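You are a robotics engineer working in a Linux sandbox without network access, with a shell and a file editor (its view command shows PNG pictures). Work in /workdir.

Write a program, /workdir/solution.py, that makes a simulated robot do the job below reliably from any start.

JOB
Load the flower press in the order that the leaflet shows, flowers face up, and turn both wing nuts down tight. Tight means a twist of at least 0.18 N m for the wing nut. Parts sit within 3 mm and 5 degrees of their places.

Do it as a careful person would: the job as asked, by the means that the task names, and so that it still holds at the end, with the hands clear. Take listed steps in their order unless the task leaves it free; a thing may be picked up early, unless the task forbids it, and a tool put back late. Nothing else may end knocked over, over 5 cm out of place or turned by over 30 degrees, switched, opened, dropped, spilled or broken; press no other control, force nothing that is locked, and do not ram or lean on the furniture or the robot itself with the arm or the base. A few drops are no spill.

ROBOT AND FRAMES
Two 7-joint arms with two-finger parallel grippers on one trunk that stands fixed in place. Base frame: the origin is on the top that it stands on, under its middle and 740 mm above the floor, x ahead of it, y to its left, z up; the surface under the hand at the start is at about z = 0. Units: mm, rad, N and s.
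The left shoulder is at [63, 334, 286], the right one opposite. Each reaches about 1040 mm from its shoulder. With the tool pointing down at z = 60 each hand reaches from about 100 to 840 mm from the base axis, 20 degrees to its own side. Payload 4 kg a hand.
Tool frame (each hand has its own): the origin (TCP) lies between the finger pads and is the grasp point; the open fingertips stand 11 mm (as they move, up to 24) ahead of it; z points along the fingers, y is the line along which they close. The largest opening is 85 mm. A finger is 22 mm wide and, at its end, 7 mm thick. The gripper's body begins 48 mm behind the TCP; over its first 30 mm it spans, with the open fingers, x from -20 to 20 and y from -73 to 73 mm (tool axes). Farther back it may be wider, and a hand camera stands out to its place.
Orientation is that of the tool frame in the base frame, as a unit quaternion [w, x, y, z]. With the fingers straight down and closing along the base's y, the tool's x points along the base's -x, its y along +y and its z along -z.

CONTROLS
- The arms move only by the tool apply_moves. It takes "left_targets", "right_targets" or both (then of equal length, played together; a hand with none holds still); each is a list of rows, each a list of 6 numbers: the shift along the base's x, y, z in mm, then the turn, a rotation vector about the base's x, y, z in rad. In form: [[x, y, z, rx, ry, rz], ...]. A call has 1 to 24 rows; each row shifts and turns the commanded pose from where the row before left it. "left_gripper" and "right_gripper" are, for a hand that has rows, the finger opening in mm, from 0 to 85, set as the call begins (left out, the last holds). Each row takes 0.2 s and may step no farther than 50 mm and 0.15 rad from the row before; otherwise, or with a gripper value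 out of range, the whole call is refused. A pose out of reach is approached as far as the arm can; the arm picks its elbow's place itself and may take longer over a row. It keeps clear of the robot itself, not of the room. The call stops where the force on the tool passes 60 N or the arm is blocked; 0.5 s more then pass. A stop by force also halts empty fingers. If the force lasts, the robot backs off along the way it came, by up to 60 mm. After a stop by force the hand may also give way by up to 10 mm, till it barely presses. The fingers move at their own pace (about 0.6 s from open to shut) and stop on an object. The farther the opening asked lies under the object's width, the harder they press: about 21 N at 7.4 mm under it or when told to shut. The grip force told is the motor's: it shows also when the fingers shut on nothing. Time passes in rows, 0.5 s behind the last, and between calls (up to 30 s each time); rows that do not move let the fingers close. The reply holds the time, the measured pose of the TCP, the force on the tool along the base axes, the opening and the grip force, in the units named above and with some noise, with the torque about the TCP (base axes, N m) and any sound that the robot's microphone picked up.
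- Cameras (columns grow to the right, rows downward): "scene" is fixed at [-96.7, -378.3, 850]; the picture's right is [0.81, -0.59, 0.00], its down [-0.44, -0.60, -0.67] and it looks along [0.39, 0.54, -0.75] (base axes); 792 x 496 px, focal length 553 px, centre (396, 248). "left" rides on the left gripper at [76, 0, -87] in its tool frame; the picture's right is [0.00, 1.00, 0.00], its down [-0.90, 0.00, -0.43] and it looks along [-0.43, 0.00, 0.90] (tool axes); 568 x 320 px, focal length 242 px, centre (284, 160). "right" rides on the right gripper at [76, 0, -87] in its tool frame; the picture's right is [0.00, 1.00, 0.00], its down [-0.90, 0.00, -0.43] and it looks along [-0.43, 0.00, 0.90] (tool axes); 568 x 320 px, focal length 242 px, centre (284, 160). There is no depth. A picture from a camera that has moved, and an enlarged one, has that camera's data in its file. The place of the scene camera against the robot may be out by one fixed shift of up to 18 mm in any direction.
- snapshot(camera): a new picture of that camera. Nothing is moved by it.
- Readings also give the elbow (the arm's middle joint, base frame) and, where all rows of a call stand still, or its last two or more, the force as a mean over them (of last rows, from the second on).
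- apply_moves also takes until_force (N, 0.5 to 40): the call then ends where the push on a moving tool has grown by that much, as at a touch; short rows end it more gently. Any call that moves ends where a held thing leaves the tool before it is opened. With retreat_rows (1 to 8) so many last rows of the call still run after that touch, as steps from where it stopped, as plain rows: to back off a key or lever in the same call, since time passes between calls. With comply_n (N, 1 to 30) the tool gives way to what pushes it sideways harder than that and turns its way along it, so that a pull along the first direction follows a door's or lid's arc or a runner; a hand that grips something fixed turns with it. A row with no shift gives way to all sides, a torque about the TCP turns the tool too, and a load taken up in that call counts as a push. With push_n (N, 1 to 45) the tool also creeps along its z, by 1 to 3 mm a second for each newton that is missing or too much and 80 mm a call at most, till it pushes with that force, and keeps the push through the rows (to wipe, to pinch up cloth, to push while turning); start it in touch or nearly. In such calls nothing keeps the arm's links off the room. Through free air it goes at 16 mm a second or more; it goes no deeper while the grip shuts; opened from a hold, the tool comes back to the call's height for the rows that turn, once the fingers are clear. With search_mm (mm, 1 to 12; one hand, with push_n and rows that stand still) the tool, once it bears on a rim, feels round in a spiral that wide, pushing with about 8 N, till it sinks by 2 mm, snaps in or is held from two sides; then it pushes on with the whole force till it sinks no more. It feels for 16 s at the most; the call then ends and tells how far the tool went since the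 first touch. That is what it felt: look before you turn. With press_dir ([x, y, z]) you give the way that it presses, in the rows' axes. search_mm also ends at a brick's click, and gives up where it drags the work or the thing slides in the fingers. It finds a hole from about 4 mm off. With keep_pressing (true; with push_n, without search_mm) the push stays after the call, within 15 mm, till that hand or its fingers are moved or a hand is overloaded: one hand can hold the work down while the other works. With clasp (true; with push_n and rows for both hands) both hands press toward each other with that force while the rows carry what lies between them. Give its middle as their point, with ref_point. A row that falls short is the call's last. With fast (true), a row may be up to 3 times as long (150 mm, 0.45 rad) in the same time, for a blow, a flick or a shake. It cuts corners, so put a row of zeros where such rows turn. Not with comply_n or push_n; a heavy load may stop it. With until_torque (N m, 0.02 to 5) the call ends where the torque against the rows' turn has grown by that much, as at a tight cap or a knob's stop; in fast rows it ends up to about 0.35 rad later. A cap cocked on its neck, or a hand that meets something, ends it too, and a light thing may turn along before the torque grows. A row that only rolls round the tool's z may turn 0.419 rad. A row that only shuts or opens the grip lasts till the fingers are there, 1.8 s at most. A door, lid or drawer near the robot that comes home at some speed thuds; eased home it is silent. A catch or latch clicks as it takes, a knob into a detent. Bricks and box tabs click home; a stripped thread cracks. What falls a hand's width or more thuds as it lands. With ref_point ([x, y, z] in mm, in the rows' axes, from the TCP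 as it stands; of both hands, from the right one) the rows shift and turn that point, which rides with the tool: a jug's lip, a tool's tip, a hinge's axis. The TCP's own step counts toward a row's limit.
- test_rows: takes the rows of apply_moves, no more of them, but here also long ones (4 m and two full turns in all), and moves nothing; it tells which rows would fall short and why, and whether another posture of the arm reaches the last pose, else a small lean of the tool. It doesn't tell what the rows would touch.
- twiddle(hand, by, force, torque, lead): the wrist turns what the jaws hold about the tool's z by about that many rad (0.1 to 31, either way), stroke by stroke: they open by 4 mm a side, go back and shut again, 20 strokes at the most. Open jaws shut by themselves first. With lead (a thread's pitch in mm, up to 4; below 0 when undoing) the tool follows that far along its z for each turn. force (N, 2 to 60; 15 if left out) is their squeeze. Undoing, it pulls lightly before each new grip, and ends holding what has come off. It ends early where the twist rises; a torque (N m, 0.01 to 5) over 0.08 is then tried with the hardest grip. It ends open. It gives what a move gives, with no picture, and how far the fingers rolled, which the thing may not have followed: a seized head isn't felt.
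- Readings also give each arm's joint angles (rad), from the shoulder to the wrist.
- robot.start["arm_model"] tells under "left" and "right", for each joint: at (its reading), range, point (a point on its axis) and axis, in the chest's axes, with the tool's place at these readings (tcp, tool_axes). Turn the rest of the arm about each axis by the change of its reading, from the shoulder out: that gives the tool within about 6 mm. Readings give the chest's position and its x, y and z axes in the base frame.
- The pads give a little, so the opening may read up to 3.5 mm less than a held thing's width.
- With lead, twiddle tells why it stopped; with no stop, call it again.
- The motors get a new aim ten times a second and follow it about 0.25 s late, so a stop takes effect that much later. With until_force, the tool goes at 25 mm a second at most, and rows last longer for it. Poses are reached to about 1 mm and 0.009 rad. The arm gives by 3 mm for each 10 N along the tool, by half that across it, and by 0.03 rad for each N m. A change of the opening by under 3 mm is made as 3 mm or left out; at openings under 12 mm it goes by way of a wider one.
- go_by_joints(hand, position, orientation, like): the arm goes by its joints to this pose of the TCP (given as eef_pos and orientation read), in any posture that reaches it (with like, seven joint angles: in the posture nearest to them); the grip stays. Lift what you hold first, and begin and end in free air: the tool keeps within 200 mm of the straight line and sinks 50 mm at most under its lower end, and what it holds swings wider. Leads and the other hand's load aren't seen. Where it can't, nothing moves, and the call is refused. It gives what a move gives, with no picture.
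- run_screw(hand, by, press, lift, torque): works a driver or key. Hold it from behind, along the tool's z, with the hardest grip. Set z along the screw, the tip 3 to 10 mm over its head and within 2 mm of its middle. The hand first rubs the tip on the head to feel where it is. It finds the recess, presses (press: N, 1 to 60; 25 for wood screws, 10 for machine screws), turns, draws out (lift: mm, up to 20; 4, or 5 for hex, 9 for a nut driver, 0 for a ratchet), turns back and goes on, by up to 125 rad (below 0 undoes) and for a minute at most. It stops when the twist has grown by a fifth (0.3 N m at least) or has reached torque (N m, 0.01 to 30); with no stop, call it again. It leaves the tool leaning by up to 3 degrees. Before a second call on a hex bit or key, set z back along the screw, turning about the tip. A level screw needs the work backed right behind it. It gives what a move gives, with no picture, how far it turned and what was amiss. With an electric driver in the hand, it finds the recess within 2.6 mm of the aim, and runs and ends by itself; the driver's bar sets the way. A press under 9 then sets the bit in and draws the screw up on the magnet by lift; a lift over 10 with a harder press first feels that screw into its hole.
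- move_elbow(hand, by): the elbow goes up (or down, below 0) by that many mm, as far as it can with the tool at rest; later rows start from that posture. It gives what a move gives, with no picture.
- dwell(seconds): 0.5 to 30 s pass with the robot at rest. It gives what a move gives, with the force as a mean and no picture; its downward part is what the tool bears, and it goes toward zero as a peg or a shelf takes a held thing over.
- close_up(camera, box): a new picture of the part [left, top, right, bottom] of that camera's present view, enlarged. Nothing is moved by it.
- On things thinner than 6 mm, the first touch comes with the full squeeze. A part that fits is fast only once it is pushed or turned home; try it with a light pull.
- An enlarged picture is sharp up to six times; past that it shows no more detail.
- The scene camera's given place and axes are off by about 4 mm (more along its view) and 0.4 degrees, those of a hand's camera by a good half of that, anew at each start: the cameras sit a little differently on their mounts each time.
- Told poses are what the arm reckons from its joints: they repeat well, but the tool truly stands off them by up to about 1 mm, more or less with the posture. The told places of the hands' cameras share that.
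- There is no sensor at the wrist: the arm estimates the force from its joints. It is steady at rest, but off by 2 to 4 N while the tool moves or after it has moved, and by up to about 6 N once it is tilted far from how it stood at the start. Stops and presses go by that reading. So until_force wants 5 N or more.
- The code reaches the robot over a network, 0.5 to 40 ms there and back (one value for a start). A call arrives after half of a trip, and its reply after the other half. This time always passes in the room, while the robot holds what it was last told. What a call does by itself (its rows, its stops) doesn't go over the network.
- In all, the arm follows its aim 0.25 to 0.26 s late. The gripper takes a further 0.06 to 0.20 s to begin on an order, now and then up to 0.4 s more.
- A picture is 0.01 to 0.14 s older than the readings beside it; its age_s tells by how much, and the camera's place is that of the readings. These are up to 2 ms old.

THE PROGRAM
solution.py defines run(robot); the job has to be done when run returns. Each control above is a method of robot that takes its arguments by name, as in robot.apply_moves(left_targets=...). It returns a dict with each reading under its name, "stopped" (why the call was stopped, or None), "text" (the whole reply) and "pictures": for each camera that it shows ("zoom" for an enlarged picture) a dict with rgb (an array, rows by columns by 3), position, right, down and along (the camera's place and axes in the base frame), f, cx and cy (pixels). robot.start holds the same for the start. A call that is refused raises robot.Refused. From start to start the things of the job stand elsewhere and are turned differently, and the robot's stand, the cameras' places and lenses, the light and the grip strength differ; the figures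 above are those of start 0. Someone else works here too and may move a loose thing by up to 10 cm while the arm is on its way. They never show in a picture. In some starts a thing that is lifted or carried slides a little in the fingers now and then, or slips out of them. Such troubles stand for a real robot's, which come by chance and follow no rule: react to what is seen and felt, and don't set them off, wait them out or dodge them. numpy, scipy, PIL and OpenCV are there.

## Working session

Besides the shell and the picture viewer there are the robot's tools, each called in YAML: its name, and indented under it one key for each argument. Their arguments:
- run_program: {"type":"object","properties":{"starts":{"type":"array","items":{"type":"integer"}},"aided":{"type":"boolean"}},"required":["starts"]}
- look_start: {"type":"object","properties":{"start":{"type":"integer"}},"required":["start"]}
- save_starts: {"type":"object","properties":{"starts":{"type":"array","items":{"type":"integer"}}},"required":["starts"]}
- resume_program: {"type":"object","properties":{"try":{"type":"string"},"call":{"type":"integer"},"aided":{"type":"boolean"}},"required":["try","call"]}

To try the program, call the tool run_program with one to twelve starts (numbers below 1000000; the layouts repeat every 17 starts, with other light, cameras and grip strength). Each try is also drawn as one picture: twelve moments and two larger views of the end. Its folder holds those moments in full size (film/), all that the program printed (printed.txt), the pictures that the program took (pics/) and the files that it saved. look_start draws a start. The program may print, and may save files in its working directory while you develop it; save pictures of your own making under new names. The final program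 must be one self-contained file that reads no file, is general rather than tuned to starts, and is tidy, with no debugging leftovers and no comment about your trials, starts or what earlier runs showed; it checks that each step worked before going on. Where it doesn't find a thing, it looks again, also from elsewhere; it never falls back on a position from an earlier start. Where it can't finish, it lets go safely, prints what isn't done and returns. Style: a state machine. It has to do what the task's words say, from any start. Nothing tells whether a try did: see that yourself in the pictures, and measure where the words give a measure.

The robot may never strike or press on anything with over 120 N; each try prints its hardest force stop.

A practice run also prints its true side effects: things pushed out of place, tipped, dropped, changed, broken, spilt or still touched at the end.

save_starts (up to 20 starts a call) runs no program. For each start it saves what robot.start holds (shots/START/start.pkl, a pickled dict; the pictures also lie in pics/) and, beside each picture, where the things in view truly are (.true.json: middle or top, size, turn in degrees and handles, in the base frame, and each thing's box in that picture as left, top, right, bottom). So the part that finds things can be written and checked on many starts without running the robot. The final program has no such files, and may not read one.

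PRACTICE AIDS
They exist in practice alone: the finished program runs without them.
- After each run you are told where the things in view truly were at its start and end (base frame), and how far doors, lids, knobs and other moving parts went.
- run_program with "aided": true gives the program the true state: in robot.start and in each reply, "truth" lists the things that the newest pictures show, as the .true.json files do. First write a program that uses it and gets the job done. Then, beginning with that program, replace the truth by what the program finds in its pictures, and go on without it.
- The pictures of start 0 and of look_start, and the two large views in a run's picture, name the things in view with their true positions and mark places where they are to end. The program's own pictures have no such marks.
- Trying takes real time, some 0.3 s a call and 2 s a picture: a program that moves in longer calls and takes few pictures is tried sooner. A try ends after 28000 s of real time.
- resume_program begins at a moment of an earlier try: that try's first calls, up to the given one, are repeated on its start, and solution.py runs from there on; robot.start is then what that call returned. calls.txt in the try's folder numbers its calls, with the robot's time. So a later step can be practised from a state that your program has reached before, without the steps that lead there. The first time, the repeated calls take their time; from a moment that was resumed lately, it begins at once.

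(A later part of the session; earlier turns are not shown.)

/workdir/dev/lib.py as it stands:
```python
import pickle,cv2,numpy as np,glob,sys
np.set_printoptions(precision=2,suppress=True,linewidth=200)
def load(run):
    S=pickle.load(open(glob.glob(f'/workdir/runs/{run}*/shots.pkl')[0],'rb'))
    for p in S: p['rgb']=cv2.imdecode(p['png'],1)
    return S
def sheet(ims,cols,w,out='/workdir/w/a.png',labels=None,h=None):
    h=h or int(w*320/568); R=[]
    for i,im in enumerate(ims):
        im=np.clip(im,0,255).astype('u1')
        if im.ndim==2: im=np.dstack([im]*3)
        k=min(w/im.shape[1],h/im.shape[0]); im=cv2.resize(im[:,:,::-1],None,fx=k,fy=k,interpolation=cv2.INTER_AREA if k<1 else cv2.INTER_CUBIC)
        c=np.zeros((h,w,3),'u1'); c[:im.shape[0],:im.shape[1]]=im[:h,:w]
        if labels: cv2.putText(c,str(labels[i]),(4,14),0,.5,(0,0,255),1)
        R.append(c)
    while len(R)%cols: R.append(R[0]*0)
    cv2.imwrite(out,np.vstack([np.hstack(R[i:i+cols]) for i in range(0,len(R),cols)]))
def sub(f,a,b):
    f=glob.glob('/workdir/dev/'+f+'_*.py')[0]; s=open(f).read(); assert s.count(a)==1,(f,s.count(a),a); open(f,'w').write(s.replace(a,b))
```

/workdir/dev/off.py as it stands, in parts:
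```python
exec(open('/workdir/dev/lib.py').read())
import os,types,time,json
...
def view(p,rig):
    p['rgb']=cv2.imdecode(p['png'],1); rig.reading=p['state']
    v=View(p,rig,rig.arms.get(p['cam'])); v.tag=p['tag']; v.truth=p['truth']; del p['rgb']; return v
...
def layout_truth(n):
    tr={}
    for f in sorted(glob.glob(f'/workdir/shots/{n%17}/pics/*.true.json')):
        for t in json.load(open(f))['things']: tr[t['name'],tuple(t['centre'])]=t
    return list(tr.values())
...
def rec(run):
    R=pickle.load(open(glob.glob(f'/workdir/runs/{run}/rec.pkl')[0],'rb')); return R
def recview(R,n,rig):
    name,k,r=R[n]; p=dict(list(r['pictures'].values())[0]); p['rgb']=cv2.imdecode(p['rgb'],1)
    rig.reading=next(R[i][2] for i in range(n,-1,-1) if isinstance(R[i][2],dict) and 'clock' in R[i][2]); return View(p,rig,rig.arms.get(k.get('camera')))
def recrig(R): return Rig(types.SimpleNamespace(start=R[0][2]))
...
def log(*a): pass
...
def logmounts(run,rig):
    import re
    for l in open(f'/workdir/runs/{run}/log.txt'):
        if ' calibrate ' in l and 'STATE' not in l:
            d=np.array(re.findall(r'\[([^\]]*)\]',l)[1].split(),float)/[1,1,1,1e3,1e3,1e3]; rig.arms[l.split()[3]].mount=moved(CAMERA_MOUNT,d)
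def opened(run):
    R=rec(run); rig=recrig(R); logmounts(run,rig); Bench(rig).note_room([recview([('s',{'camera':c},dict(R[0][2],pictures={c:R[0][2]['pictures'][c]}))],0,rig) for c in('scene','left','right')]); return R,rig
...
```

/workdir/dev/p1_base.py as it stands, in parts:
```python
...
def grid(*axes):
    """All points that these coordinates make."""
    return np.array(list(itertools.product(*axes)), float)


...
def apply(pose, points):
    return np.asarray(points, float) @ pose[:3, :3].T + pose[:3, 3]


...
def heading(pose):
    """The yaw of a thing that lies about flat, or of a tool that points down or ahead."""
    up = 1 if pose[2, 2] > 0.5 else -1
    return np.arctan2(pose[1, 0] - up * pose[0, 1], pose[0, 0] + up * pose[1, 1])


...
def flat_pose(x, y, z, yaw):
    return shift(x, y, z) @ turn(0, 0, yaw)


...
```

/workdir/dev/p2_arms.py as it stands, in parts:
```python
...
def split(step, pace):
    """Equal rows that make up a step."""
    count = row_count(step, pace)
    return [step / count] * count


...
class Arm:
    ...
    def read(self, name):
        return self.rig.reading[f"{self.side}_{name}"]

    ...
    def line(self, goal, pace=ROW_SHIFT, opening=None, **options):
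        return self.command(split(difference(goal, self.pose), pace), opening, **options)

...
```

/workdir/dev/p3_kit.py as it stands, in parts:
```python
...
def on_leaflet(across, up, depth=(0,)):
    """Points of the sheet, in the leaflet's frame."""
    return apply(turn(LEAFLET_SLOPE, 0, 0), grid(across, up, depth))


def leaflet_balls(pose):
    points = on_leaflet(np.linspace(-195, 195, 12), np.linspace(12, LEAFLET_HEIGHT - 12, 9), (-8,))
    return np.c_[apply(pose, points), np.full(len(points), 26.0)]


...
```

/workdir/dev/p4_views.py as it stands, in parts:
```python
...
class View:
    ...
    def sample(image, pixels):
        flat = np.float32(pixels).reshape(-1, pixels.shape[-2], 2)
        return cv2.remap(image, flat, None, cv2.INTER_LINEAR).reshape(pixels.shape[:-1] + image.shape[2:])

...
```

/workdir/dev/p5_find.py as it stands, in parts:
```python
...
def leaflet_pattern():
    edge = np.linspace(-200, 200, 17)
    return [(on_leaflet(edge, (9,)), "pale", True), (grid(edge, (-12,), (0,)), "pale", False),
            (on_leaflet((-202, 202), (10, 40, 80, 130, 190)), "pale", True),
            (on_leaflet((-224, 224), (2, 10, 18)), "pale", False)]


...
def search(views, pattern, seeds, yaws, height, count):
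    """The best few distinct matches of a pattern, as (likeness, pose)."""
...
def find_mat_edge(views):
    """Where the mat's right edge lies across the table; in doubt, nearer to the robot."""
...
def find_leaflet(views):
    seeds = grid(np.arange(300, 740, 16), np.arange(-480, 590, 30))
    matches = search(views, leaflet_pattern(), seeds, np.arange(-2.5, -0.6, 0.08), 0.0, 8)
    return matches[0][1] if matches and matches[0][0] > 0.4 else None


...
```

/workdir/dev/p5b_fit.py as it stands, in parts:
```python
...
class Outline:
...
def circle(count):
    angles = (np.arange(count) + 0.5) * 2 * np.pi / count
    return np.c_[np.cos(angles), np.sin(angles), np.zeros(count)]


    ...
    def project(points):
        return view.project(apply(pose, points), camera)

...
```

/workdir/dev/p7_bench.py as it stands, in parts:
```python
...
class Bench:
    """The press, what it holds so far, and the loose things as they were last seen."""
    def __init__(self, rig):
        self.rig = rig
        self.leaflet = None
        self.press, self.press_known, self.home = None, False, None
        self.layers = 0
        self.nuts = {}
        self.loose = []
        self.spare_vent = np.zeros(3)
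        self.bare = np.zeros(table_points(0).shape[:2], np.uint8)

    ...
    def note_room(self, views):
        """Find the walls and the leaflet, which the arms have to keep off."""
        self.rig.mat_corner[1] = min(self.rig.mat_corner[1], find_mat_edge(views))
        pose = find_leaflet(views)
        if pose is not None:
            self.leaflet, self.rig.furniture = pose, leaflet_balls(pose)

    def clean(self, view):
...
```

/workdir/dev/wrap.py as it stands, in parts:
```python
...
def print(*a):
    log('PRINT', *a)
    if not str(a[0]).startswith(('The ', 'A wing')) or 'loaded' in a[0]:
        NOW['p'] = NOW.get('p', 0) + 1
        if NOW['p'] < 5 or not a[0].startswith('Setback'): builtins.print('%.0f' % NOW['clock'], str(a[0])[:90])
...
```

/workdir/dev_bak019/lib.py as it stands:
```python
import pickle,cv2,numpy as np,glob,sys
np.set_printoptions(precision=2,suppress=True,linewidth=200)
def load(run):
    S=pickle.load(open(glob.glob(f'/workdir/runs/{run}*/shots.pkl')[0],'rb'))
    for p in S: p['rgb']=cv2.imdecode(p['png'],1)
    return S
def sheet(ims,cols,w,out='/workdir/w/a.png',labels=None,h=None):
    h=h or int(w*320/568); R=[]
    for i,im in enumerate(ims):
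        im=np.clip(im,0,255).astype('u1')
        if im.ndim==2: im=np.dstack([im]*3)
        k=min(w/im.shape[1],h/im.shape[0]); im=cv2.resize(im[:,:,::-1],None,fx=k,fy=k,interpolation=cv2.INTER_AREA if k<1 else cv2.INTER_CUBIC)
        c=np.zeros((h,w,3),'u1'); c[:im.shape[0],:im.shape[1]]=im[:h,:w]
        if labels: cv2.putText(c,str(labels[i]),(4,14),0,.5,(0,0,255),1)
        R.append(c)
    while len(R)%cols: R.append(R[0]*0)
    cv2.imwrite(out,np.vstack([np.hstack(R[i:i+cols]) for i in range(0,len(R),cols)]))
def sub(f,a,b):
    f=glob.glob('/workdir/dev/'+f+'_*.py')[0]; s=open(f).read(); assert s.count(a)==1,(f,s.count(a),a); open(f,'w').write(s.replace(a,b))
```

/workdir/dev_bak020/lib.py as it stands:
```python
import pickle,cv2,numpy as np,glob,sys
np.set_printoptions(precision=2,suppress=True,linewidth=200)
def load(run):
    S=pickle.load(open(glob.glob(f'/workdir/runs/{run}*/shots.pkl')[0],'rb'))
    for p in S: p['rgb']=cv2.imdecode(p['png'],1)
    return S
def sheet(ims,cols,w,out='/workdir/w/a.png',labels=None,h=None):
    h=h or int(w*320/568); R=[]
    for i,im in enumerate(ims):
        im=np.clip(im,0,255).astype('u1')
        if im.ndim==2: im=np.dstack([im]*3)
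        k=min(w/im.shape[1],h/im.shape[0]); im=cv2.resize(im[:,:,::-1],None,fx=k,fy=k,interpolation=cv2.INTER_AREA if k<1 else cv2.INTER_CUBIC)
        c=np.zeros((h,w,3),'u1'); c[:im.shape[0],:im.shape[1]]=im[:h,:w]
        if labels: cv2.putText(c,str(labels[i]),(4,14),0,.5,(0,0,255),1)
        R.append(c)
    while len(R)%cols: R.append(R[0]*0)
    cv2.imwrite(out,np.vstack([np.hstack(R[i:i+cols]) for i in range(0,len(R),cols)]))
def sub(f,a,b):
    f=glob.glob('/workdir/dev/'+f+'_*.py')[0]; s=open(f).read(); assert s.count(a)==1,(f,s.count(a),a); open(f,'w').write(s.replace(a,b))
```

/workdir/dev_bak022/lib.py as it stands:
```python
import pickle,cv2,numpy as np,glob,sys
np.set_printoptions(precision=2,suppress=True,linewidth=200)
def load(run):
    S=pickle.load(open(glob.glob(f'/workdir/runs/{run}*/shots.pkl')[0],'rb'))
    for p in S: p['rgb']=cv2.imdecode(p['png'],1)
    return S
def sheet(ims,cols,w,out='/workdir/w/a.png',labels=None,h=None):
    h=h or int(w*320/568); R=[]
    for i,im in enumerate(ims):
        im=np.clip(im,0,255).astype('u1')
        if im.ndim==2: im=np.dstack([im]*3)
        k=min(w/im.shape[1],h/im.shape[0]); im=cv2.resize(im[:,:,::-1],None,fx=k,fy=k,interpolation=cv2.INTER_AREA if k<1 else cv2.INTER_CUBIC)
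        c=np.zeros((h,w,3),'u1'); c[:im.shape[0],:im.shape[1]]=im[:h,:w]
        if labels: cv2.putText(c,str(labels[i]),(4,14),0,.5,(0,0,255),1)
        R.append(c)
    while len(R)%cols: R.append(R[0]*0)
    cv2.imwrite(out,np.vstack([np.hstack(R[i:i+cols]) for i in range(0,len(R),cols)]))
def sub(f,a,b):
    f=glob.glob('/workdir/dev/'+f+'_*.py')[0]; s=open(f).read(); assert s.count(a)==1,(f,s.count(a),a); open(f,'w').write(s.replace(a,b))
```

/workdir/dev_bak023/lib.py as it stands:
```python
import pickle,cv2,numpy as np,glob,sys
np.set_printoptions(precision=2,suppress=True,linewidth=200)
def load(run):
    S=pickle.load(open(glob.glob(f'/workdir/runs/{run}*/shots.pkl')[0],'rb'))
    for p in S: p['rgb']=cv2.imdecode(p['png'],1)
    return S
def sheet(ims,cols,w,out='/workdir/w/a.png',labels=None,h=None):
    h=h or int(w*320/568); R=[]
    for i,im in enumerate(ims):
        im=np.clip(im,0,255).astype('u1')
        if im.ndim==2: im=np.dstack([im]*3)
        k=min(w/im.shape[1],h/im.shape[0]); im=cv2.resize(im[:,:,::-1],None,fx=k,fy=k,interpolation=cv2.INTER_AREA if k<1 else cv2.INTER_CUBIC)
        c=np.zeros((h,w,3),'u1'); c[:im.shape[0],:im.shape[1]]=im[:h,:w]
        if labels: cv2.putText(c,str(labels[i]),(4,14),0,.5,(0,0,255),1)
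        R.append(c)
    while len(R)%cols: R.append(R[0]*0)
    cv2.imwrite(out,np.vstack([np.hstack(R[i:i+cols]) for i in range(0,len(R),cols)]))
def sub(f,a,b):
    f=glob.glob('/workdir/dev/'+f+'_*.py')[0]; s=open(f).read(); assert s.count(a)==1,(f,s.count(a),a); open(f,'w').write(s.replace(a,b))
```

View /workdir/w/a.png

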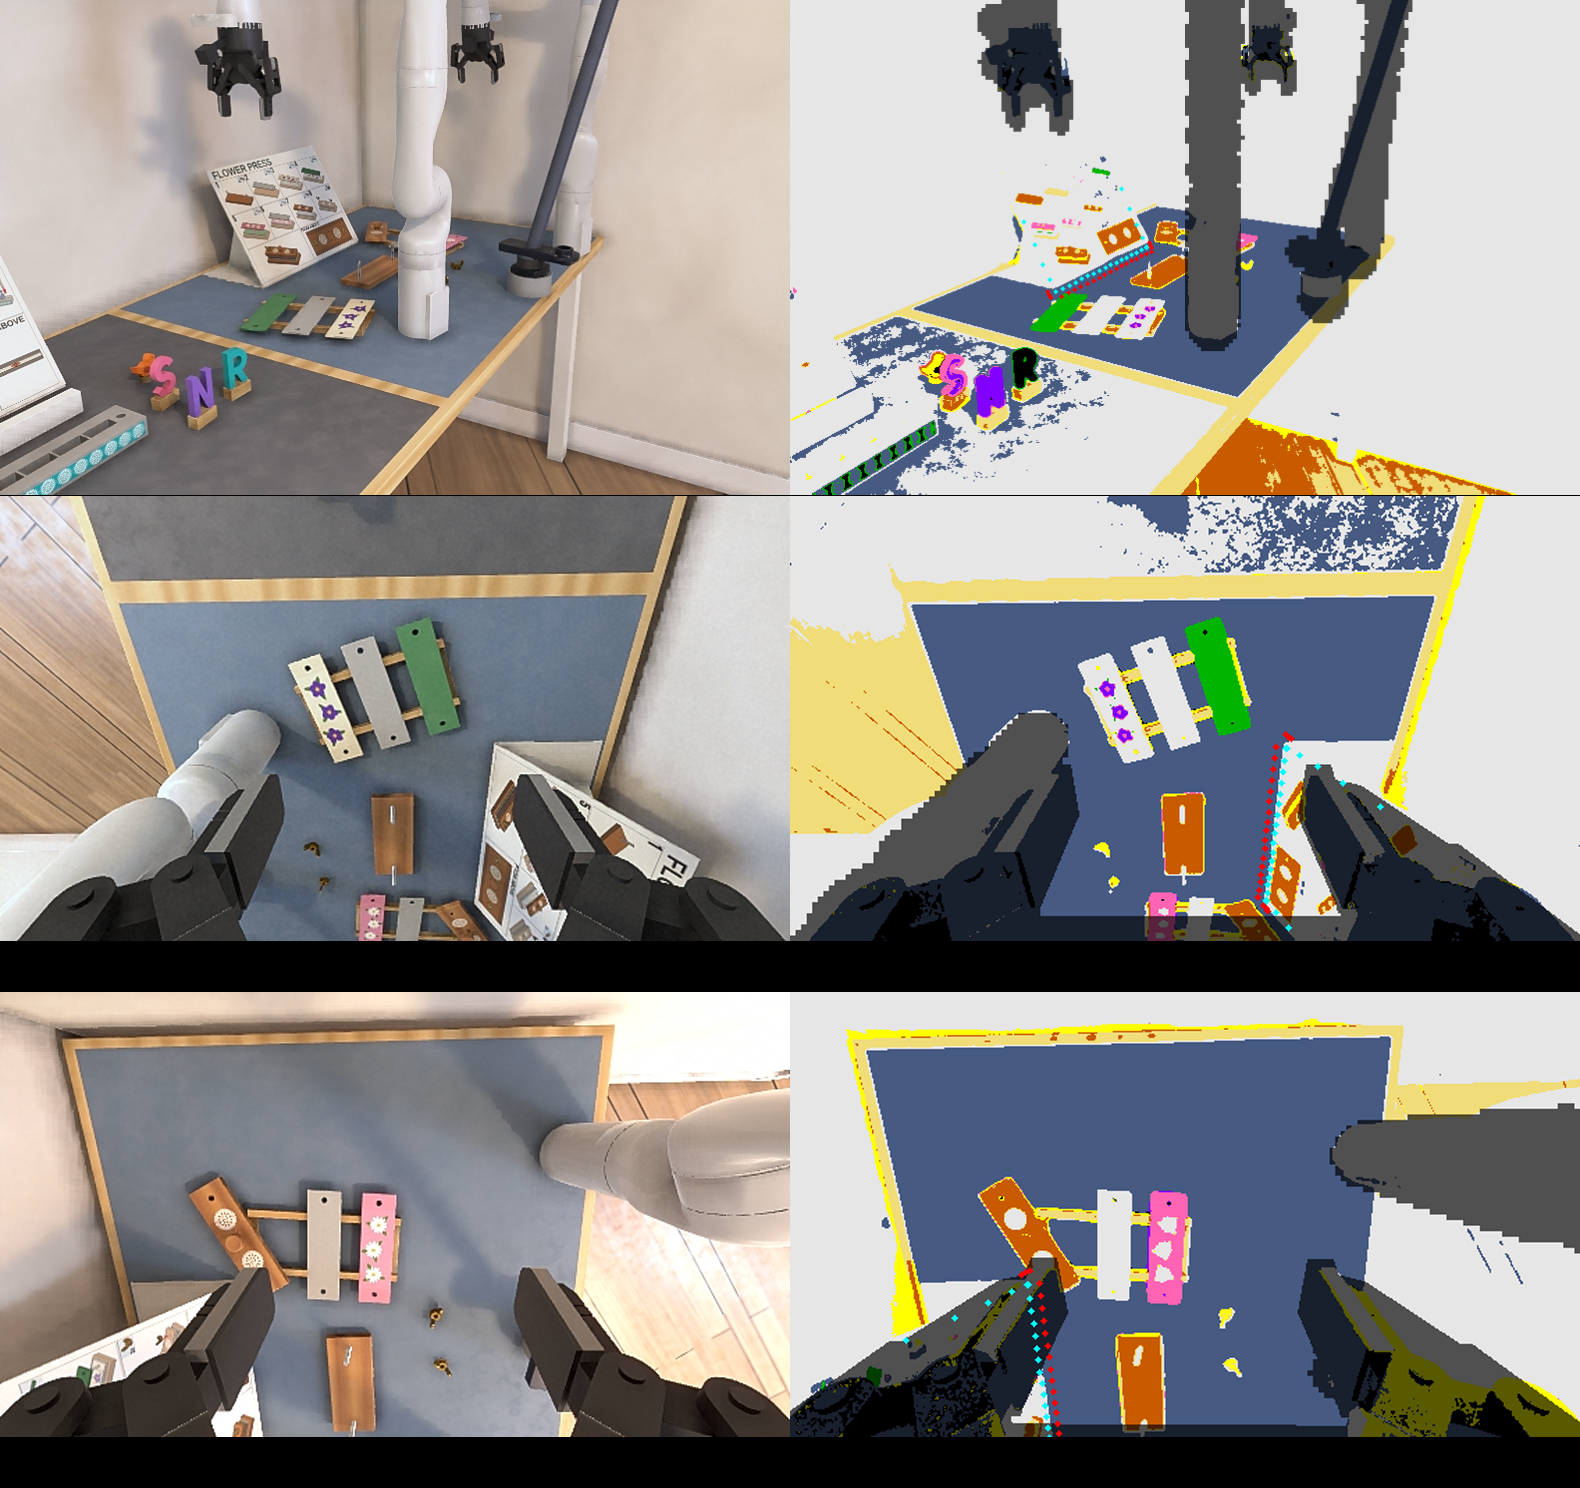

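```bash
cd /workdir && ls shots && cat > w/l3.py <<'E'
exec(open('/workdir/dev/off.py').read())
ims=[];lab=[]
for run in ['024_start103','024_start110','023_start17','022_start22','022_start28','022_start31']:
    R,rig=opened(run)
    n=[int(l.split()[0]) for l in open(f'runs/{run}/log.txt') if ' survey [' in l][0]
    v=recview(R,n-2,rig)
    seeds = grid(np.arange(300, 740, 16), np.arange(-480, 590, 30))
    s,pose=search([v], leaflet_pattern(), seeds, np.arange(-2.5, -0.6, 0.08), 0.0, 8)[0]
    P=apply(pose,on_leaflet(np.arange(-230,230),np.arange(310,-10,-1))).reshape(460,320,3).transpose(1,0,2)
    im=v.sample(v.rgb,v.project(P)); 
    for x in range(30,460,50): cv2.line(im,(x,310),(x,319),(255,0,0))
    for y in range(10,320,50): cv2.line(im,(0,y),(9,y),(255,0,0))
    ims.append(im); lab.append(f'{run} {s:.2f}')
sheet(ims,3,460,h=320,labels=lab)
E
python3 w/l3.py
```

```text
0
1
10
1000
11
12
13
14
15
16
17
18
19
2
3
34
4
5
54321
6
7
8
9
```

View /workdir/w/a.png

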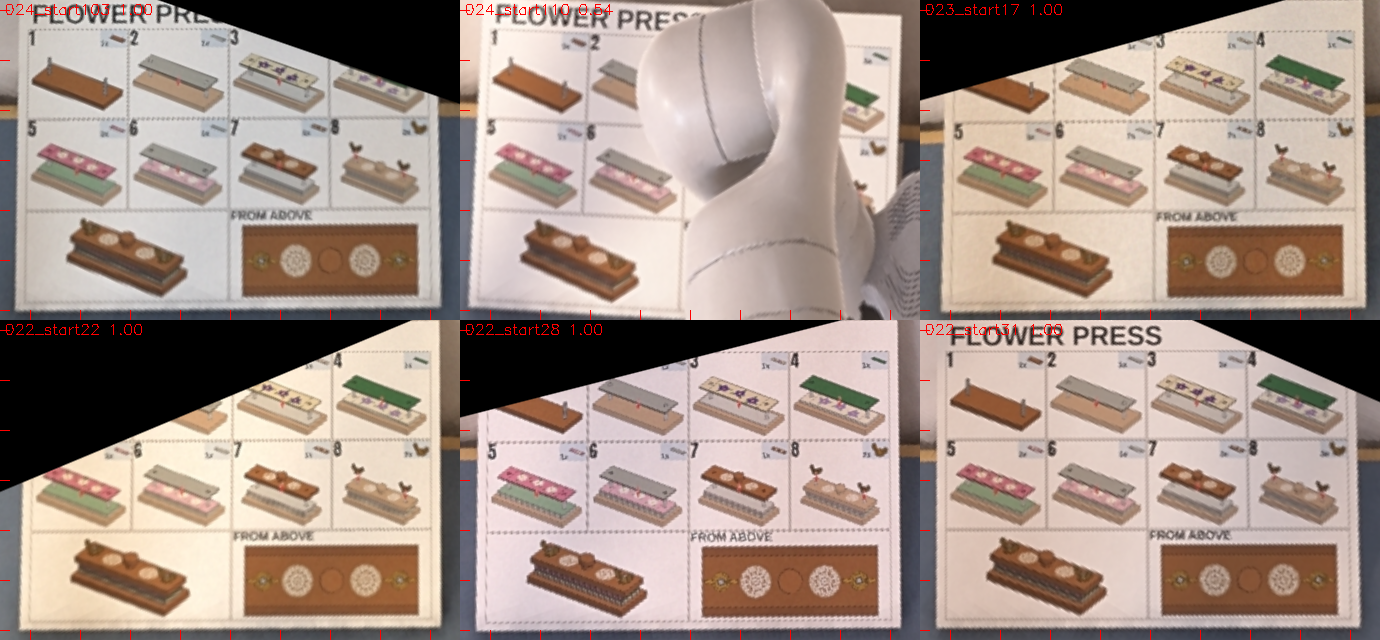

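```bash
cd /workdir && cat > w/e1.py <<'E'
exec(open('/workdir/dev/lib.py').read())
sub('p5','''    edge = np.linspace(-200, 200, 17)
    return [(on_leaflet(edge, (9,)), "pale", True), (grid(edge, (-12,), (0,)), "pale", False),
            (on_leaflet((-202, 202), (10, 40, 80, 130, 190)), "pale", True),
            (on_leaflet((-224, 224), (2, 10, 18)), "pale", False)]
''','''    """The sheet's lower edge and its sides, and the two brown drawings in its bottom row."""
    edge = np.linspace(-200, 200, 17)
    drawings = np.vstack([on_leaflet(np.linspace(30, 170, 5), (25, 75)), on_leaflet((-135, -120), (52, 60)),
                          on_leaflet((-105, -90, -75), (36, 42))])
    paper = np.vstack([on_leaflet((-185, -25), (20, 45, 70)), on_leaflet((-202, 202), (40, 80, 130, 190))])
    return [(drawings, "orange", True), (paper, "pale", True), (grid(edge, (-20,), (0,)), "pale", False)]
''')
sub('p5','''    seeds = grid(np.arange(300, 740, 16), np.arange(-480, 590, 30))
    matches = search(views, leaflet_pattern(), seeds, np.arange(-2.5, -0.6, 0.08), 0.0, 8)
    return matches[0][1] if matches and matches[0][0] > 0.4 else None
''','''    """The best match of the leaflet, as (likeness, pose). The scene camera may disagree with the others."""
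    seeds, yaws = grid(np.arange(300, 740, 16), np.arange(-480, 590, 24)), np.arange(-2.5, -0.6, 0.1)
    matches = [(score * group[-1].trust, pose) for group in (views[:1], views)
               for score, pose in search(group, leaflet_pattern(), seeds, yaws, 0.0, 3)]
    return max(matches, key=first, default=(0.0, None))
''')
E
python3 w/e1.py; cat > w/l1.py <<'E'
exec(open('/workdir/dev/off.py').read())
import sys
for run in sys.argv[1:]:
    R=rec(run); rig=recrig(R); logmounts(run,rig)
    V=[recview([('s',{'camera':c},dict(R[0][2],pictures={c:R[0][2]['pictures'][c]}))],0,rig) for c in('scene','left','right')]
    b=Bench(rig); rig.mat_corner[1]=min(rig.mat_corner[1],find_mat_edge(V))
    t=[t for t in layout_truth(int(run.split('start')[1])) if 'leaf' in t['name']][0]
    y=np.radians(t['yaw']); true=np.array(t['centre'][:2])-97*np.array([-np.sin(y),np.cos(y)])
    def f(V):
        s,p=find_leaflet(V)
        return '%.2f %3.0f %2.0f'%(s,np.linalg.norm(p[:2,3]-true),np.degrees(abs(heading(p)-y))) if s else '  none     '
    t0=time.time(); out=[f(V)]; dt=time.time()-t0
    for n in [int(l.split()[0]) for l in open(f'runs/{run}/log.txt') if ' survey [' in l][:2]:
        V=[recview(R,i,rig) for i in (n-2,n-1,n)]; out.append(f(V))
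    print(run,' | '.join(out),'%.1fs'%dt,flush=True)
E
(python3 w/l1.py $(ls runs | grep -E '^02[12]') > w/o1.txt &  python3 w/l1.py $(ls runs | grep -E '^02[034]') > w/o2.txt; wait); cat w/o1.txt w/o2.txt
```

```text
021_start0 0.85  24  1 | 0.85   7  4 | 0.86   9  2 0.4s
021_start1 0.82  11  2 | 0.71  12  1 | 0.61  20  3 0.4s
021_start10 0.81  22  2 | 0.86   5  0 | 0.88   7  1 0.4s
021_start13 0.85   9  2 | 0.87   8  2 | 0.84   9  3 0.4s
021_start15 0.94   6  3 | 0.92  11  1 | 0.89  10  1 0.4s
021_start4 0.93  10  3 | 0.89   9  3 | 0.87  10  3 0.4s
021_start6 0.81  10  3 | 0.81   4  1 0.4s
021_start8 0.88   7  1 | 0.83   9  4 0.4s
022_start17 0.89   6  3 | 0.91   9  4 | 0.88   6  2 0.4s
022_start19 0.78   2  2 | 0.84  20  1 0.4s
022_start20 0.88   7  2 | 0.88   6  3 0.4s
022_start21 0.84  10  1 | 0.81  10  2 | 0.82   9  4 0.4s
022_start22 0.86   8  0 | 0.84   5  1 0.4s
022_start24 0.93   7  3 | 0.88   7  3 | 0.84  10  3 0.3s
022_start26 0.83   6  2 | 0.88   8  2 0.3s
022_start28 0.97   9  2 | 0.81  11  3 0.3s
022_start29 0.92   7  2 | 0.92  10  2 0.3s
022_start31 0.88   8  2 | 0.81  11  0 | 0.88   7  2 0.3s
022_start32 0.82   9  1 | 0.82   9  0 0.3s
022_start33 0.85   6  0 | 0.86  13  1 | 0.81  22  2 0.3s
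020_start0 0.85  24  1 | 0.85   8  4 | 0.86   9  3 0.4s
020_start11 0.73   7  3 | 0.70   5  2 | 0.70   8  3 0.4s
020_start14 0.85  12  2 | 0.87   8  1 | 0.88   6  0 0.4s
020_start15 0.94   6  3 | 0.89   6  3 | 0.92   7  2 0.4s
020_start3 0.93   7  3 | 0.85   9  1 | 0.87   9  1 0.4s
020_start4 0.93   9  4 | 0.86   9  3 | 0.89   8  4 0.4s
023_start13 0.85   9  1 | 0.84   9  3 | 0.84   7  2 0.4s
023_start17 0.89   6  2 | 0.89   5  1 0.4s
023_start33 0.87   6  1 | 0.83  11  0 0.4s
023_start34 0.84   9  1 | 0.91  12  4 0.4s
023_start49 0.91   9  2 | 0.92  11  2 0.4s
023_start51 0.86   9  1 | 0.77  23  3 0.3s
024_start103 0.89  13  2 | 0.78  13  2 | 0.79  13  2 0.4s
024_start104 0.81  97  1 | 0.81  99  1 | 0.81  99  1 0.4s
024_start105 0.85  10  3 | 0.80   9  3 | 0.80  10  4 0.4s
024_start106 0.94   7  3 | 0.84  11  1 | 0.84  11  2 0.3s
024_start107 0.88  14  3 | 0.86  14  3 | 0.85   8  1 0.4s
024_start108 0.83  10  1 | 0.81  20  2 | 0.81  19  1 0.3s
024_start109 0.86   1  0 | 0.81   4  0 | 0.81   1  0 0.3s
024_start110 0.85   3  2 | 0.88  11  1 | 0.84  11  0 0.3s
024_start111 0.85  10  0 | 0.83   8  2 | 0.80  15  6 0.3s
024_start112 0.86   7  3 | 0.91   9  4 | 0.94   9  4 0.3s
024_start113 0.81   7  1 | 0.86  13  2 | 0.86  14  1 0.3s
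024_start114 0.81  10  2 | 0.92   9  3 | 0.92   8  3 0.3s
```

```bash
cd /workdir && cat > w/l2.py <<'E'
exec(open('/workdir/dev/off.py').read())
run='024_start104'
R=rec(run); rig=recrig(R)
V=[recview(R,i,rig) for i in (12,13,14)]
seeds, yaws = grid(np.arange(300, 740, 16), np.arange(-480, 590, 24)), np.arange(-2.5, -0.6, 0.1)
for g in (V[:1],V,V[1:]):
    print([(round(float(s),2),p[:2,3].round().tolist(),round(float(heading(p)),2)) for s,p in search(g, leaflet_pattern(), seeds, yaws, 0.0, 3)])
s,pose=find_leaflet(V)
v=V[0]; print(v.pose, v.focal)
im=cv2.resize(v.rgb[120:320,180:400],None,fx=5,fy=5,interpolation=cv2.INTER_CUBIC).clip(0,255).astype('u1')
for P,c in ((pose,(0,255,255)),(flat_pose(522,181,0,-1.38),(255,0,0))):
  for u in v.project(apply(P,np.vstack([p for p,_,_ in leaflet_pattern()]))): cv2.circle(im,tuple(np.int32((u-(180,120)+.5)*5)),3,c,-1)
sheet([im],1,1100,h=1000)
E
python3 w/l2.py
```

```text
[(0.95, [593.0, 114.0], -1.37), (0.7, [575.0, 163.0], -1.3), (0.68, [559.0, -29.0], -2.27)]
[(0.58, [530.0, 174.0], -1.42), (0.54, [576.0, 146.0], -1.44), (0.49, [549.0, -27.0], -1.53)]
[(0.94, [520.0, 188.0], -1.38), (0.44, [552.0, 150.0], -1.21), (0.43, [527.0, 1.0], -1.63)]
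[[  -0.77   -0.19    0.62 -709.3 ]
 [  -0.64    0.23   -0.73 1330.3 ]
 [   0.     -0.96   -0.3   583.5 ]
 [   0.      0.      0.      1.  ]] 681.4
```

View /workdir/w/a.png

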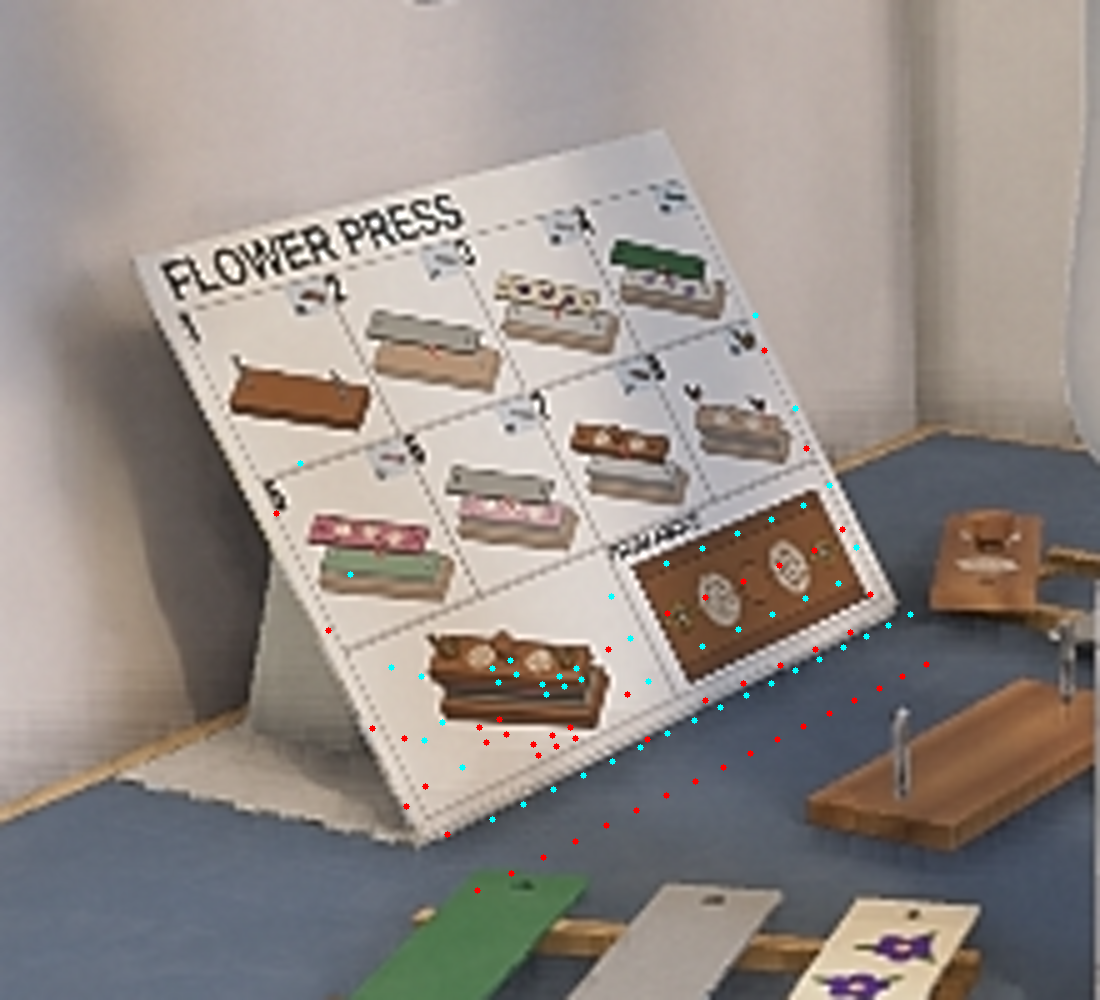

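```bash
cd /workdir && cat > w/e1.py <<'E'
exec(open('/workdir/dev/lib.py').read())
sub('p5','''    """The best match of the leaflet, as (likeness, pose). The scene camera may disagree with the others."""
    seeds, yaws = grid(np.arange(300, 740, 16), np.arange(-480, 590, 24)), np.arange(-2.5, -0.6, 0.1)
    matches = [(score * group[-1].trust, pose) for group in (views[:1], views)
               for score, pose in search(group, leaflet_pattern(), seeds, yaws, 0.0, 3)]
''','''    """The best match of the leaflet, as (likeness, pose). By itself the scene camera judges its distance badly."""
    seeds, yaws = grid(np.arange(300, 740, 16), np.arange(-480, 590, 24)), np.arange(-2.5, -0.6, 0.1)
    groups = (1.0, views), (0.9, [view for view in views if view.arm]), (0.65, [view for view in views if not view.arm])
    matches = [(trust * score, pose) for trust, group in groups
               for score, pose in search(group, leaflet_pattern(), seeds, yaws, 0.0, 3)]
''')
sub('p7','''        pose = find_leaflet(views)
        if pose is not None:
            self.leaflet, self.rig.furniture = pose, leaflet_balls(pose)
''','''        score, pose = find_leaflet(views)
        log('leaflet', score, pose is not None and pose[:2, 3])  #DBG
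        if score > min(self.leaflet_likeness, 0.7):
            self.leaflet, self.leaflet_likeness, self.rig.furniture = pose, score, leaflet_balls(pose)
''')
sub('p7','''        self.leaflet = None
''','''        self.leaflet, self.leaflet_likeness = None, 0.25
''')
E
python3 w/e1.py; (python3 w/l1.py $(ls runs | grep -E '^02[12]') > w/o1.txt &  python3 w/l1.py $(ls runs | grep -E '^02[034]') > w/o2.txt; wait); cat w/o1.txt w/o2.txt | awk '{print}' | sort -k3,3n | head -60
```

```text
024_start109 0.86   1  0 | 0.70   7  1 | 0.80   2  1 0.6s
024_start110 0.85   3  2 | 0.88  11  1 | 0.84  11  0 0.6s
020_start15 0.94   6  3 | 0.89   6  3 | 0.92   7  2 0.6s
021_start10 0.81   6  4 | 0.86   5  0 | 0.88   7  1 0.7s
021_start15 0.94   6  3 | 0.92  11  1 | 0.89  10  1 0.6s
022_start17 0.89   6  3 | 0.91   9  4 | 0.88   6  2 0.7s
022_start26 0.83   6  2 | 0.88   8  2 0.6s
022_start33 0.85   6  0 | 0.86  13  1 | 0.81  14  1 0.6s
023_start17 0.89   6  2 | 0.89   5  1 0.6s
023_start33 0.87   6  1 | 0.83  11  0 0.6s
020_start0 0.85   7  2 | 0.85   8  4 | 0.86   9  3 0.7s
020_start3 0.93   7  3 | 0.85   9  1 | 0.87   9  1 0.6s
021_start0 0.85   7  2 | 0.85   7  4 | 0.86   9  2 0.7s
021_start8 0.88   7  1 | 0.83   9  4 0.6s
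022_start20 0.88   7  2 | 0.88   6  3 0.5s
022_start24 0.93   7  3 | 0.88   7  3 | 0.84  10  3 0.5s
022_start29 0.92   7  2 | 0.92  10  2 0.6s
024_start106 0.94   7  3 | 0.84  11  1 | 0.84  11  2 0.6s
024_start112 0.86   7  3 | 0.91   9  4 | 0.94   9  4 0.6s
024_start113 0.81   7  1 | 0.86  13  2 | 0.86  14  1 0.6s
022_start22 0.86   8  0 | 0.84   5  1 0.5s
022_start31 0.88   8  2 | 0.85   8  3 | 0.88   7  2 0.7s
020_start4 0.93   9  4 | 0.86   9  3 | 0.89   8  4 0.6s
021_start13 0.85   9  2 | 0.87   8  2 | 0.84   9  3 0.6s
022_start28 0.97   9  2 | 0.82  12  3 0.6s
022_start32 0.82   9  1 | 0.82   9  0 0.7s
023_start13 0.85   9  1 | 0.84   9  3 | 0.84   7  2 0.6s
023_start34 0.84   9  1 | 0.91  12  4 0.5s
023_start49 0.91   9  2 | 0.92  11  2 0.5s
023_start51 0.86   9  1 | 0.77   6  0 0.5s
020_start11 0.79  10  2 | 0.79  13  3 | 0.79  12  3 0.7s
021_start4 0.93  10  3 | 0.89   9  3 | 0.87  10  3 0.7s
021_start6 0.81  10  3 | 0.81   4  1 0.6s
022_start21 0.84  10  1 | 0.81  10  2 | 0.82   9  4 0.5s
024_start105 0.85  10  3 | 0.82   9  2 | 0.80  10  4 0.6s
024_start108 0.83  10  1 | 0.80  12  3 | 0.81  11  2 0.7s
024_start111 0.85  10  0 | 0.83   8  2 | 0.80   6  4 0.6s
021_start1 0.82  11  2 | 0.80  10  3 | 0.81  11  3 0.7s
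022_start19 0.81  11  2 | 0.84  20  1 0.5s
024_start104 0.80  11  3 | 0.77   6  1 | 0.84   9  3 0.5s
020_start14 0.85  12  2 | 0.87   8  1 | 0.88   6  0 0.7s
024_start114 0.80  12  3 | 0.92   9  3 | 0.92   8  3 0.6s
024_start103 0.89  13  2 | 0.78  13  2 | 0.79  13  2 0.5s
024_start107 0.88  14  3 | 0.86  14  3 | 0.85   8  1 0.6s
```

```bash
cd /workdir && grep -v -E 'STATE (choose|count|lower|inspect)|  hold|[0-9] hold' runs/024_start103/log.txt | cut -c1-200 | sed -n 60,215p
```

```text
 199  238 STATE examine
 205  242 measure violet blotter 0.92 0.08 [281.9   85.54  12.19] [107.1   18.65] True
 205  242 STATE drag
 208  246 STOP apply_moves stopped in row 5 (right hand): the force on the tool changed by as much as was asked; the commanded pose now lies on the row's line, as far along as t
 209  251 drag [-36.19 -11.32  -0.  ] [-33.28 -10.13  -9.65] [1.0, -0.5, 11.9]
 210  252 STATE examine
 216  256 measure violet blotter 0.92 0.08 [277.66  84.56  11.27] [104.78  17.72] True
 216  256 STATE pick
 216  256 pick 4.84 12 0 0 68
 222  265 measure violet blotter 0.82 0.06 [277.91  84.58  11.21] [104.7   17.11] True
 224  267 down -0.46 0.71
 227  271 STATE bring_layer
 232  275 press 1.00 0.10 [340.47  75.24  -0.05] 101.10 False False
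 232  275 STATE thread_layer
 241  283 in (0, 0) -0.23 [-0.58 -0.11 48.79 -0.34  0.13 -0.05] [0.1, 0.0, -0.4]
 243  285 seat -0.05 -0.70 [-0.2, -1.1, 0.4]
 246  288 press 1.00 0.15 [340.79  74.77   0.11] 101.08 False False
 246  288 inspect 0.97 True [-0.85 -0.36  1.73  0.    0.    0.  ]
 246  288 PRINT The violet blotter is in the press.
 246  288 choose felt pad [404.7  405.91  10.  ] True 0.38 left 0 0 0 68
 246  288 STATE examine
 258  303 measure felt pad 0.95 0.10 [402.8  407.01  12.  ] [101.68   0.  ] True
 258  303 STATE pick
 258  303 pick 0.87 0 0 0 68
 261  305 measure felt pad 0.95 0.09 [402.73 406.94  12.  ] [101.74   0.  ] True
 263  307 down 0.67 1.00
 266  310 STATE bring_layer
 275  322 press 0.86 0.11 [340.53  75.04   0.56] 101.10 False False
 275  322 STATE thread_layer
 283  329 in (0, 0) 0.30 [ 0.04  0.25 49.3  -0.31 -0.14 -0.19] [-1.1, -2.1, 3.7]
 285  330 seat 0.26 -4.30 [-0.6, -0.7, 3.3]
 288  333 press 1.00 0.36 [340.36  75.31   0.64] 101.20 False False
 288  333 inspect 0.92 True [-0.65  1.03  2.13 -0.02 -0.    0.  ]
 288  333 PRINT The felt pad is in the press.
 288  333 choose daisy blotter [ 342.68 -201.13   10.  ] True 0.51 right 0 3.14 0.20 68
 288  333 STATE examine
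 298  346 measure daisy blotter 0.95 0.11 [ 339.98 -202.51   12.  ] [97.99  0.  ] True
 298  346 STATE pick
 298  346 pick 0.62 0 3.14 0.20 68
 301  348 measure daisy blotter 0.94 0.10 [ 339.97 -202.38   12.  ] [97.96  0.  ] True
 303  350 down -0.00 0.44
 306  353 STATE bring_layer
 316  366 press 1.00 0.41 [340.82  75.33   0.57] 101.15 False False
 316  366 STATE thread_layer
 324  373 in (0, 0) -0.46 [-0.13  0.92 48.55 -0.47  0.24 -0.41] [1.5, 0.5, -3.1]
 326  374 seat 0.28 -5.67 [-0.8, 0.3, -0.1]
 329  377 press 1.00 0.33 [341.02  75.01   0.7 ] 101.09 False False
 329  377 inspect 0.96 True [ 0.66 -0.67  1.51  0.01  0.01 -0.  ]
 329  377 PRINT The daisy blotter is in the press.
 329  377 choose vent card [316.07 389.88  10.  ] True 0.87 right 0 0 0.35 68
 329  377 STATE examine
 336  384 measure vent card 0.94 0.21 [316.98 389.24  12.  ] [101.85   0.  ] True
 336  384 STATE pick
 336  384 pick 0.87 0 0 0.35 68
 339  386 measure vent card 0.93 0.17 [317.24 389.28  12.  ] [101.9   0. ] True
 343  391 down -0.16 0.87
 346  394 STATE bring_layer
 348  397 DROP vent card [346.61 159.26 117.29] [ 81.59 -21.67 116.6 ]
 350  400 PRINT Setback: dropped on purpose
 350  400 STATE recover
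 350  400 STATE survey
 357  407 survey [341.02  75.01   0.7 ] ('wing', [180.0, 150.0], 1.0, True) ('wing', [279.0, -61.0], 1.0, True) ('top ', [562.0, -225.0], 1.0, True) ('vent', [372.0, 174.0], 0.89, True) ('vent', [317.
 357  407 choose vent card [372.23 174.    10.  ] True 2.83 right 0 3.14 0 68
 357  407 STATE examine
 365  417 measure vent card 0.90 0.12 [371.13 176.23  18.16] [132.22  38.38] True
 365  417 STATE drag
 368  422 STOP apply_moves stopped in row 4 (right hand): the force on the tool changed by as much as was asked; the commanded pose now lies on the row's line, as far along as t
 369  426 drag [23.22 21.07 -0.  ] [ 23.47  23.72 -15.48] [-2.8, -0.9, 14.0]
 370  428 STATE examine
 376  432 measure vent card 0.94 0.09 [376.69 181.7   12.04] [129.7   22.97] True
 376  432 STATE drag
 379  437 STOP apply_moves stopped in row 5 (right hand): the force on the tool changed by as much as was asked; the commanded pose now lies on the row's line, as far along as t
 380  442 drag [28.34 23.51 -0.  ] [ 27.99  25.4  -10.67] [-2.1, -2.8, 13.5]
 381  443 STATE examine
 387  448 measure vent card 0.94 0.10 [382.85 185.4   10.45] [129.59  19.91] True
 387  448 STATE pick
 387  448 pick 4.34 -12 0 0.35 59
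 394  459 measure vent card 0.86 0.08 [383.52 185.79   9.57] [129.57  21.43] True
 399  463 down 0.63 0.79
 400  465 PRINT Setback: the fingers did not close on the vent card as they should
 400  465 STATE recover
 402  467 STATE survey
 411  477 survey [341.02  75.01   0.7 ] ('top ', [563.0, -222.0], 1.0, True) ('vent', [369.0, 177.0], 0.92, True) ('wing', [280.0, -61.0], 0.92, True) ('wing', [181.0, 150.0], 0.89, True) ('vent', [34
 411  477 choose vent card [346.56  68.82  10.  ] True 4.09 left 0 0 0 68
 411  477 STATE examine
 415  486 choose vent card [368.27 180.03  10.  ] True 5.60 left 0 3.14 0 68
 415  486 STATE examine
 423  495 measure vent card 0.91 0.10 [367.43 178.5   12.34] [119.75  24.9 ] True
 423  495 STATE drag
 426  499 STOP apply_moves stopped in row 5 (left hand): the force on the tool changed by as much as was asked; the commanded pose now lies on the row's line, as far along as th
 427  504 drag [31.48 18.04 -0.  ] [32.3  15.99 -9.85] [-2.5, -0.4, 10.1]
 428  505 STATE examine
 434  510 measure vent card 0.90 0.09 [376.09 180.86  10.83] [118.1   19.82] True
 434  510 STATE drag
 437  514 STOP apply_moves stopped in row 5 (left hand): the force on the tool changed by as much as was asked; the commanded pose now lies on the row's line, as far along as th
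 438  519 drag [33.19 17.72 -0.  ] [33.86 17.24 -9.33] [-1.7, 0.1, 10.2]
 439  520 STATE examine
 445  524 measure vent card 0.91 0.08 [383.87 183.31   9.33] [117.7   16.75] True
 445  524 STATE pick
 445  524 pick 6.56 -24 3.14 0 63
 448  526 measure vent card 0.93 0.06 [384.07 183.45   9.12] [117.66  17.11] True
 450  529 down 0.04 0.55
 451  531 PRINT Setback: the fingers did not close on the vent card as they should
 451  531 STATE recover
 453  533 STATE survey
 461  541 survey [341.02  75.01   0.7 ] ('wing', [280.0, -60.0], 1.0, True) ('top ', [563.0, -223.0], 1.0, True) ('wing', [179.0, 150.0], 0.97, True) ('vent', [376.0, 179.0], 0.96, True) ('vent', [328
 461  541 choose vent card [327.75 162.23  10.  ] True 4.00 right 0 3.14 0 68
 461  541 STATE examine
 468  552 measure vent card 0.92 0.09 [372.2  177.41  11.01] [109.69  20.96] True
 468  552 STATE drag
 471  556 STOP apply_moves stopped in row 5 (right hand): the force on the tool changed by as much as was asked; the commanded pose now lies on the row's line, as far along as t
 472  561 drag [35.17 12.57 -0.  ] [35.89 14.82 -9.43] [-3.8, -1.4, 15.0]
 473  562 STATE examine
 479  566 measure vent card 0.91 0.10 [380.72 180.31   9.08] [108.81  18.44] True
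 479  566 STATE drag
 482  570 STOP apply_moves stopped in row 5 (right hand): the force on the tool changed by as much as was asked; the commanded pose now lies on the row's line, as far along as t
 483  576 drag [35.92 12.24 -0.  ] [ 33.46  15.83 -12.13] [-7.1, -3.3, 17.6]
 484  576 STOP apply_moves stopped in row 2 (right hand): the held thing left the tool; the commanded pose is now the measured one
 484  576 STATE examine
 490  580 measure vent card 0.95 0.08 [408.57 193.77   0.  ] [108.05   0.  ] True
 490  580 STATE pick
 490  580 pick 0.62 0 3.14 0 68
 493  582 measure vent card 0.91 0.07 [408.52 193.77   0.  ] [107.98   0.  ] True
 496  586 down -0.73 1.03
 499  589 STATE bring_layer
 503  592 press 0.59 0.44 [334.64  74.93   0.73] 101.63 False False
 503  592 STATE thread_layer
 511  599 STOP apply_moves stopped in row 4 (right hand): the force on the tool changed by as much as was asked; the commanded pose now lies on the row's line, as far along as t
 511  599 in (0, 0) 10.21 [ 0.28 -0.68 59.2  -0.4  -0.04 -0.12] [0.2, -0.7, -1.8]
 516  602 STOP apply_moves stopped in row 3 (right hand): the force on the tool changed by as much as was asked; the commanded pose now lies on the row's line, as far along as t
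 516  602 in (2, 0) 10.21 [ 0.57 -0.18 59.21  0.21 -0.18 -0.12] [0.8, -0.6, -0.6]
 523  607 STOP apply_moves stopped in row 3 (right hand): the force on the tool changed by as much as was asked; the commanded pose now lies on the row's line, as far along as t
 523  607 in (-2, 0) 9.85 [ 0.63  0.02 58.85  0.21 -0.08 -0.2 ] [0.1, 1.8, -1.2]
 530  612 STOP apply_moves stopped in row 4 (right hand): the force on the tool changed by as much as was asked; the commanded pose now lies on the row's line, as far along as t
 530  612 in (0, 1.6) 10.18 [ 0.34 -0.21 59.19  0.02  0.21 -0.06] [0.0, -1.1, -1.8]
 536  617 STOP apply_moves stopped in row 4 (right hand): the force on the tool changed by as much as was asked; the commanded pose now lies on the row's line, as far along as t
 536  617 in (0, -1.6) 10.25 [ 0.6  -0.12 59.25  0.12 -0.04 -0.22] [-1.1, -0.6, -0.2]
 539  619 STATE bring_layer
 543  622 press 0.59 0.44 [334.71  75.24   0.75] 101.58 False False
 543  622 STATE thread_layer
 551  628 STOP apply_moves stopped in row 3 (right hand): the force on the tool changed by as much as was asked; the commanded pose now lies on the row's line, as far along as t
 551  628 in (0, 0) 9.93 [-0.29 -1.08 58.93 -0.    0.02  0.12] [0.6, -0.8, -2.1]
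 558  633 STOP apply_moves stopped in row 3 (right hand): the force on the tool changed by as much as was asked; the commanded pose now lies on the row's line, as far along as t
 558  633 in (2, 0) 11.01 [ 0.63 -0.35 60.01 -0.02 -0.15 -0.  ] [1.6, 0.0, 0.4]
 565  638 STOP apply_moves stopped in row 4 (right hand): the force on the tool changed by as much as was asked; the commanded pose now lies on the row's line, as far along as t
 565  638 in (-2, 0) 10.07 [ 0.05 -0.7  59.08  0.34  0.15 -0.23] [0.0, -0.7, -0.6]
 572  643 STOP apply_moves stopped in row 3 (right hand): the force on the tool changed by as much as was asked; the commanded pose now lies on the row's line, as far along as t
 572  643 in (0, 1.6) 10.44 [ 0.21  0.44 59.43 -0.2  -0.11 -0.14] [-0.6, 1.4, 1.7]
 579  648 STOP apply_moves stopped in row 4 (right hand): the force on the tool changed by as much as was asked; the commanded pose now lies on the row's line, as far along as t
 579  648 in (0, -1.6) 10.00 [ 0.58 -0.15 59.   -0.08  0.18 -0.21] [0.1, -0.3, -0.3]
 582  650 STATE bring_layer
 586  653 press 0.58 0.47 [334.56  75.06   0.74] 101.83 False False
 586  653 STATE thread_layer
 594  660 STOP apply_moves stopped in row 4 (right hand): the force on the tool changed by as much as was asked; the commanded pose now lies on the row's line, as far along as t
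 594  660 in (0, 0) 10.01 [ 0.15 -0.44 59.01  0.03  0.24  0.13] [1.5, -0.3, -0.1]
 601  665 STOP apply_moves stopped in row 3 (right hand): the force on the tool changed by as much as was asked; the commanded pose now lies on the row's line, as far along as t
```

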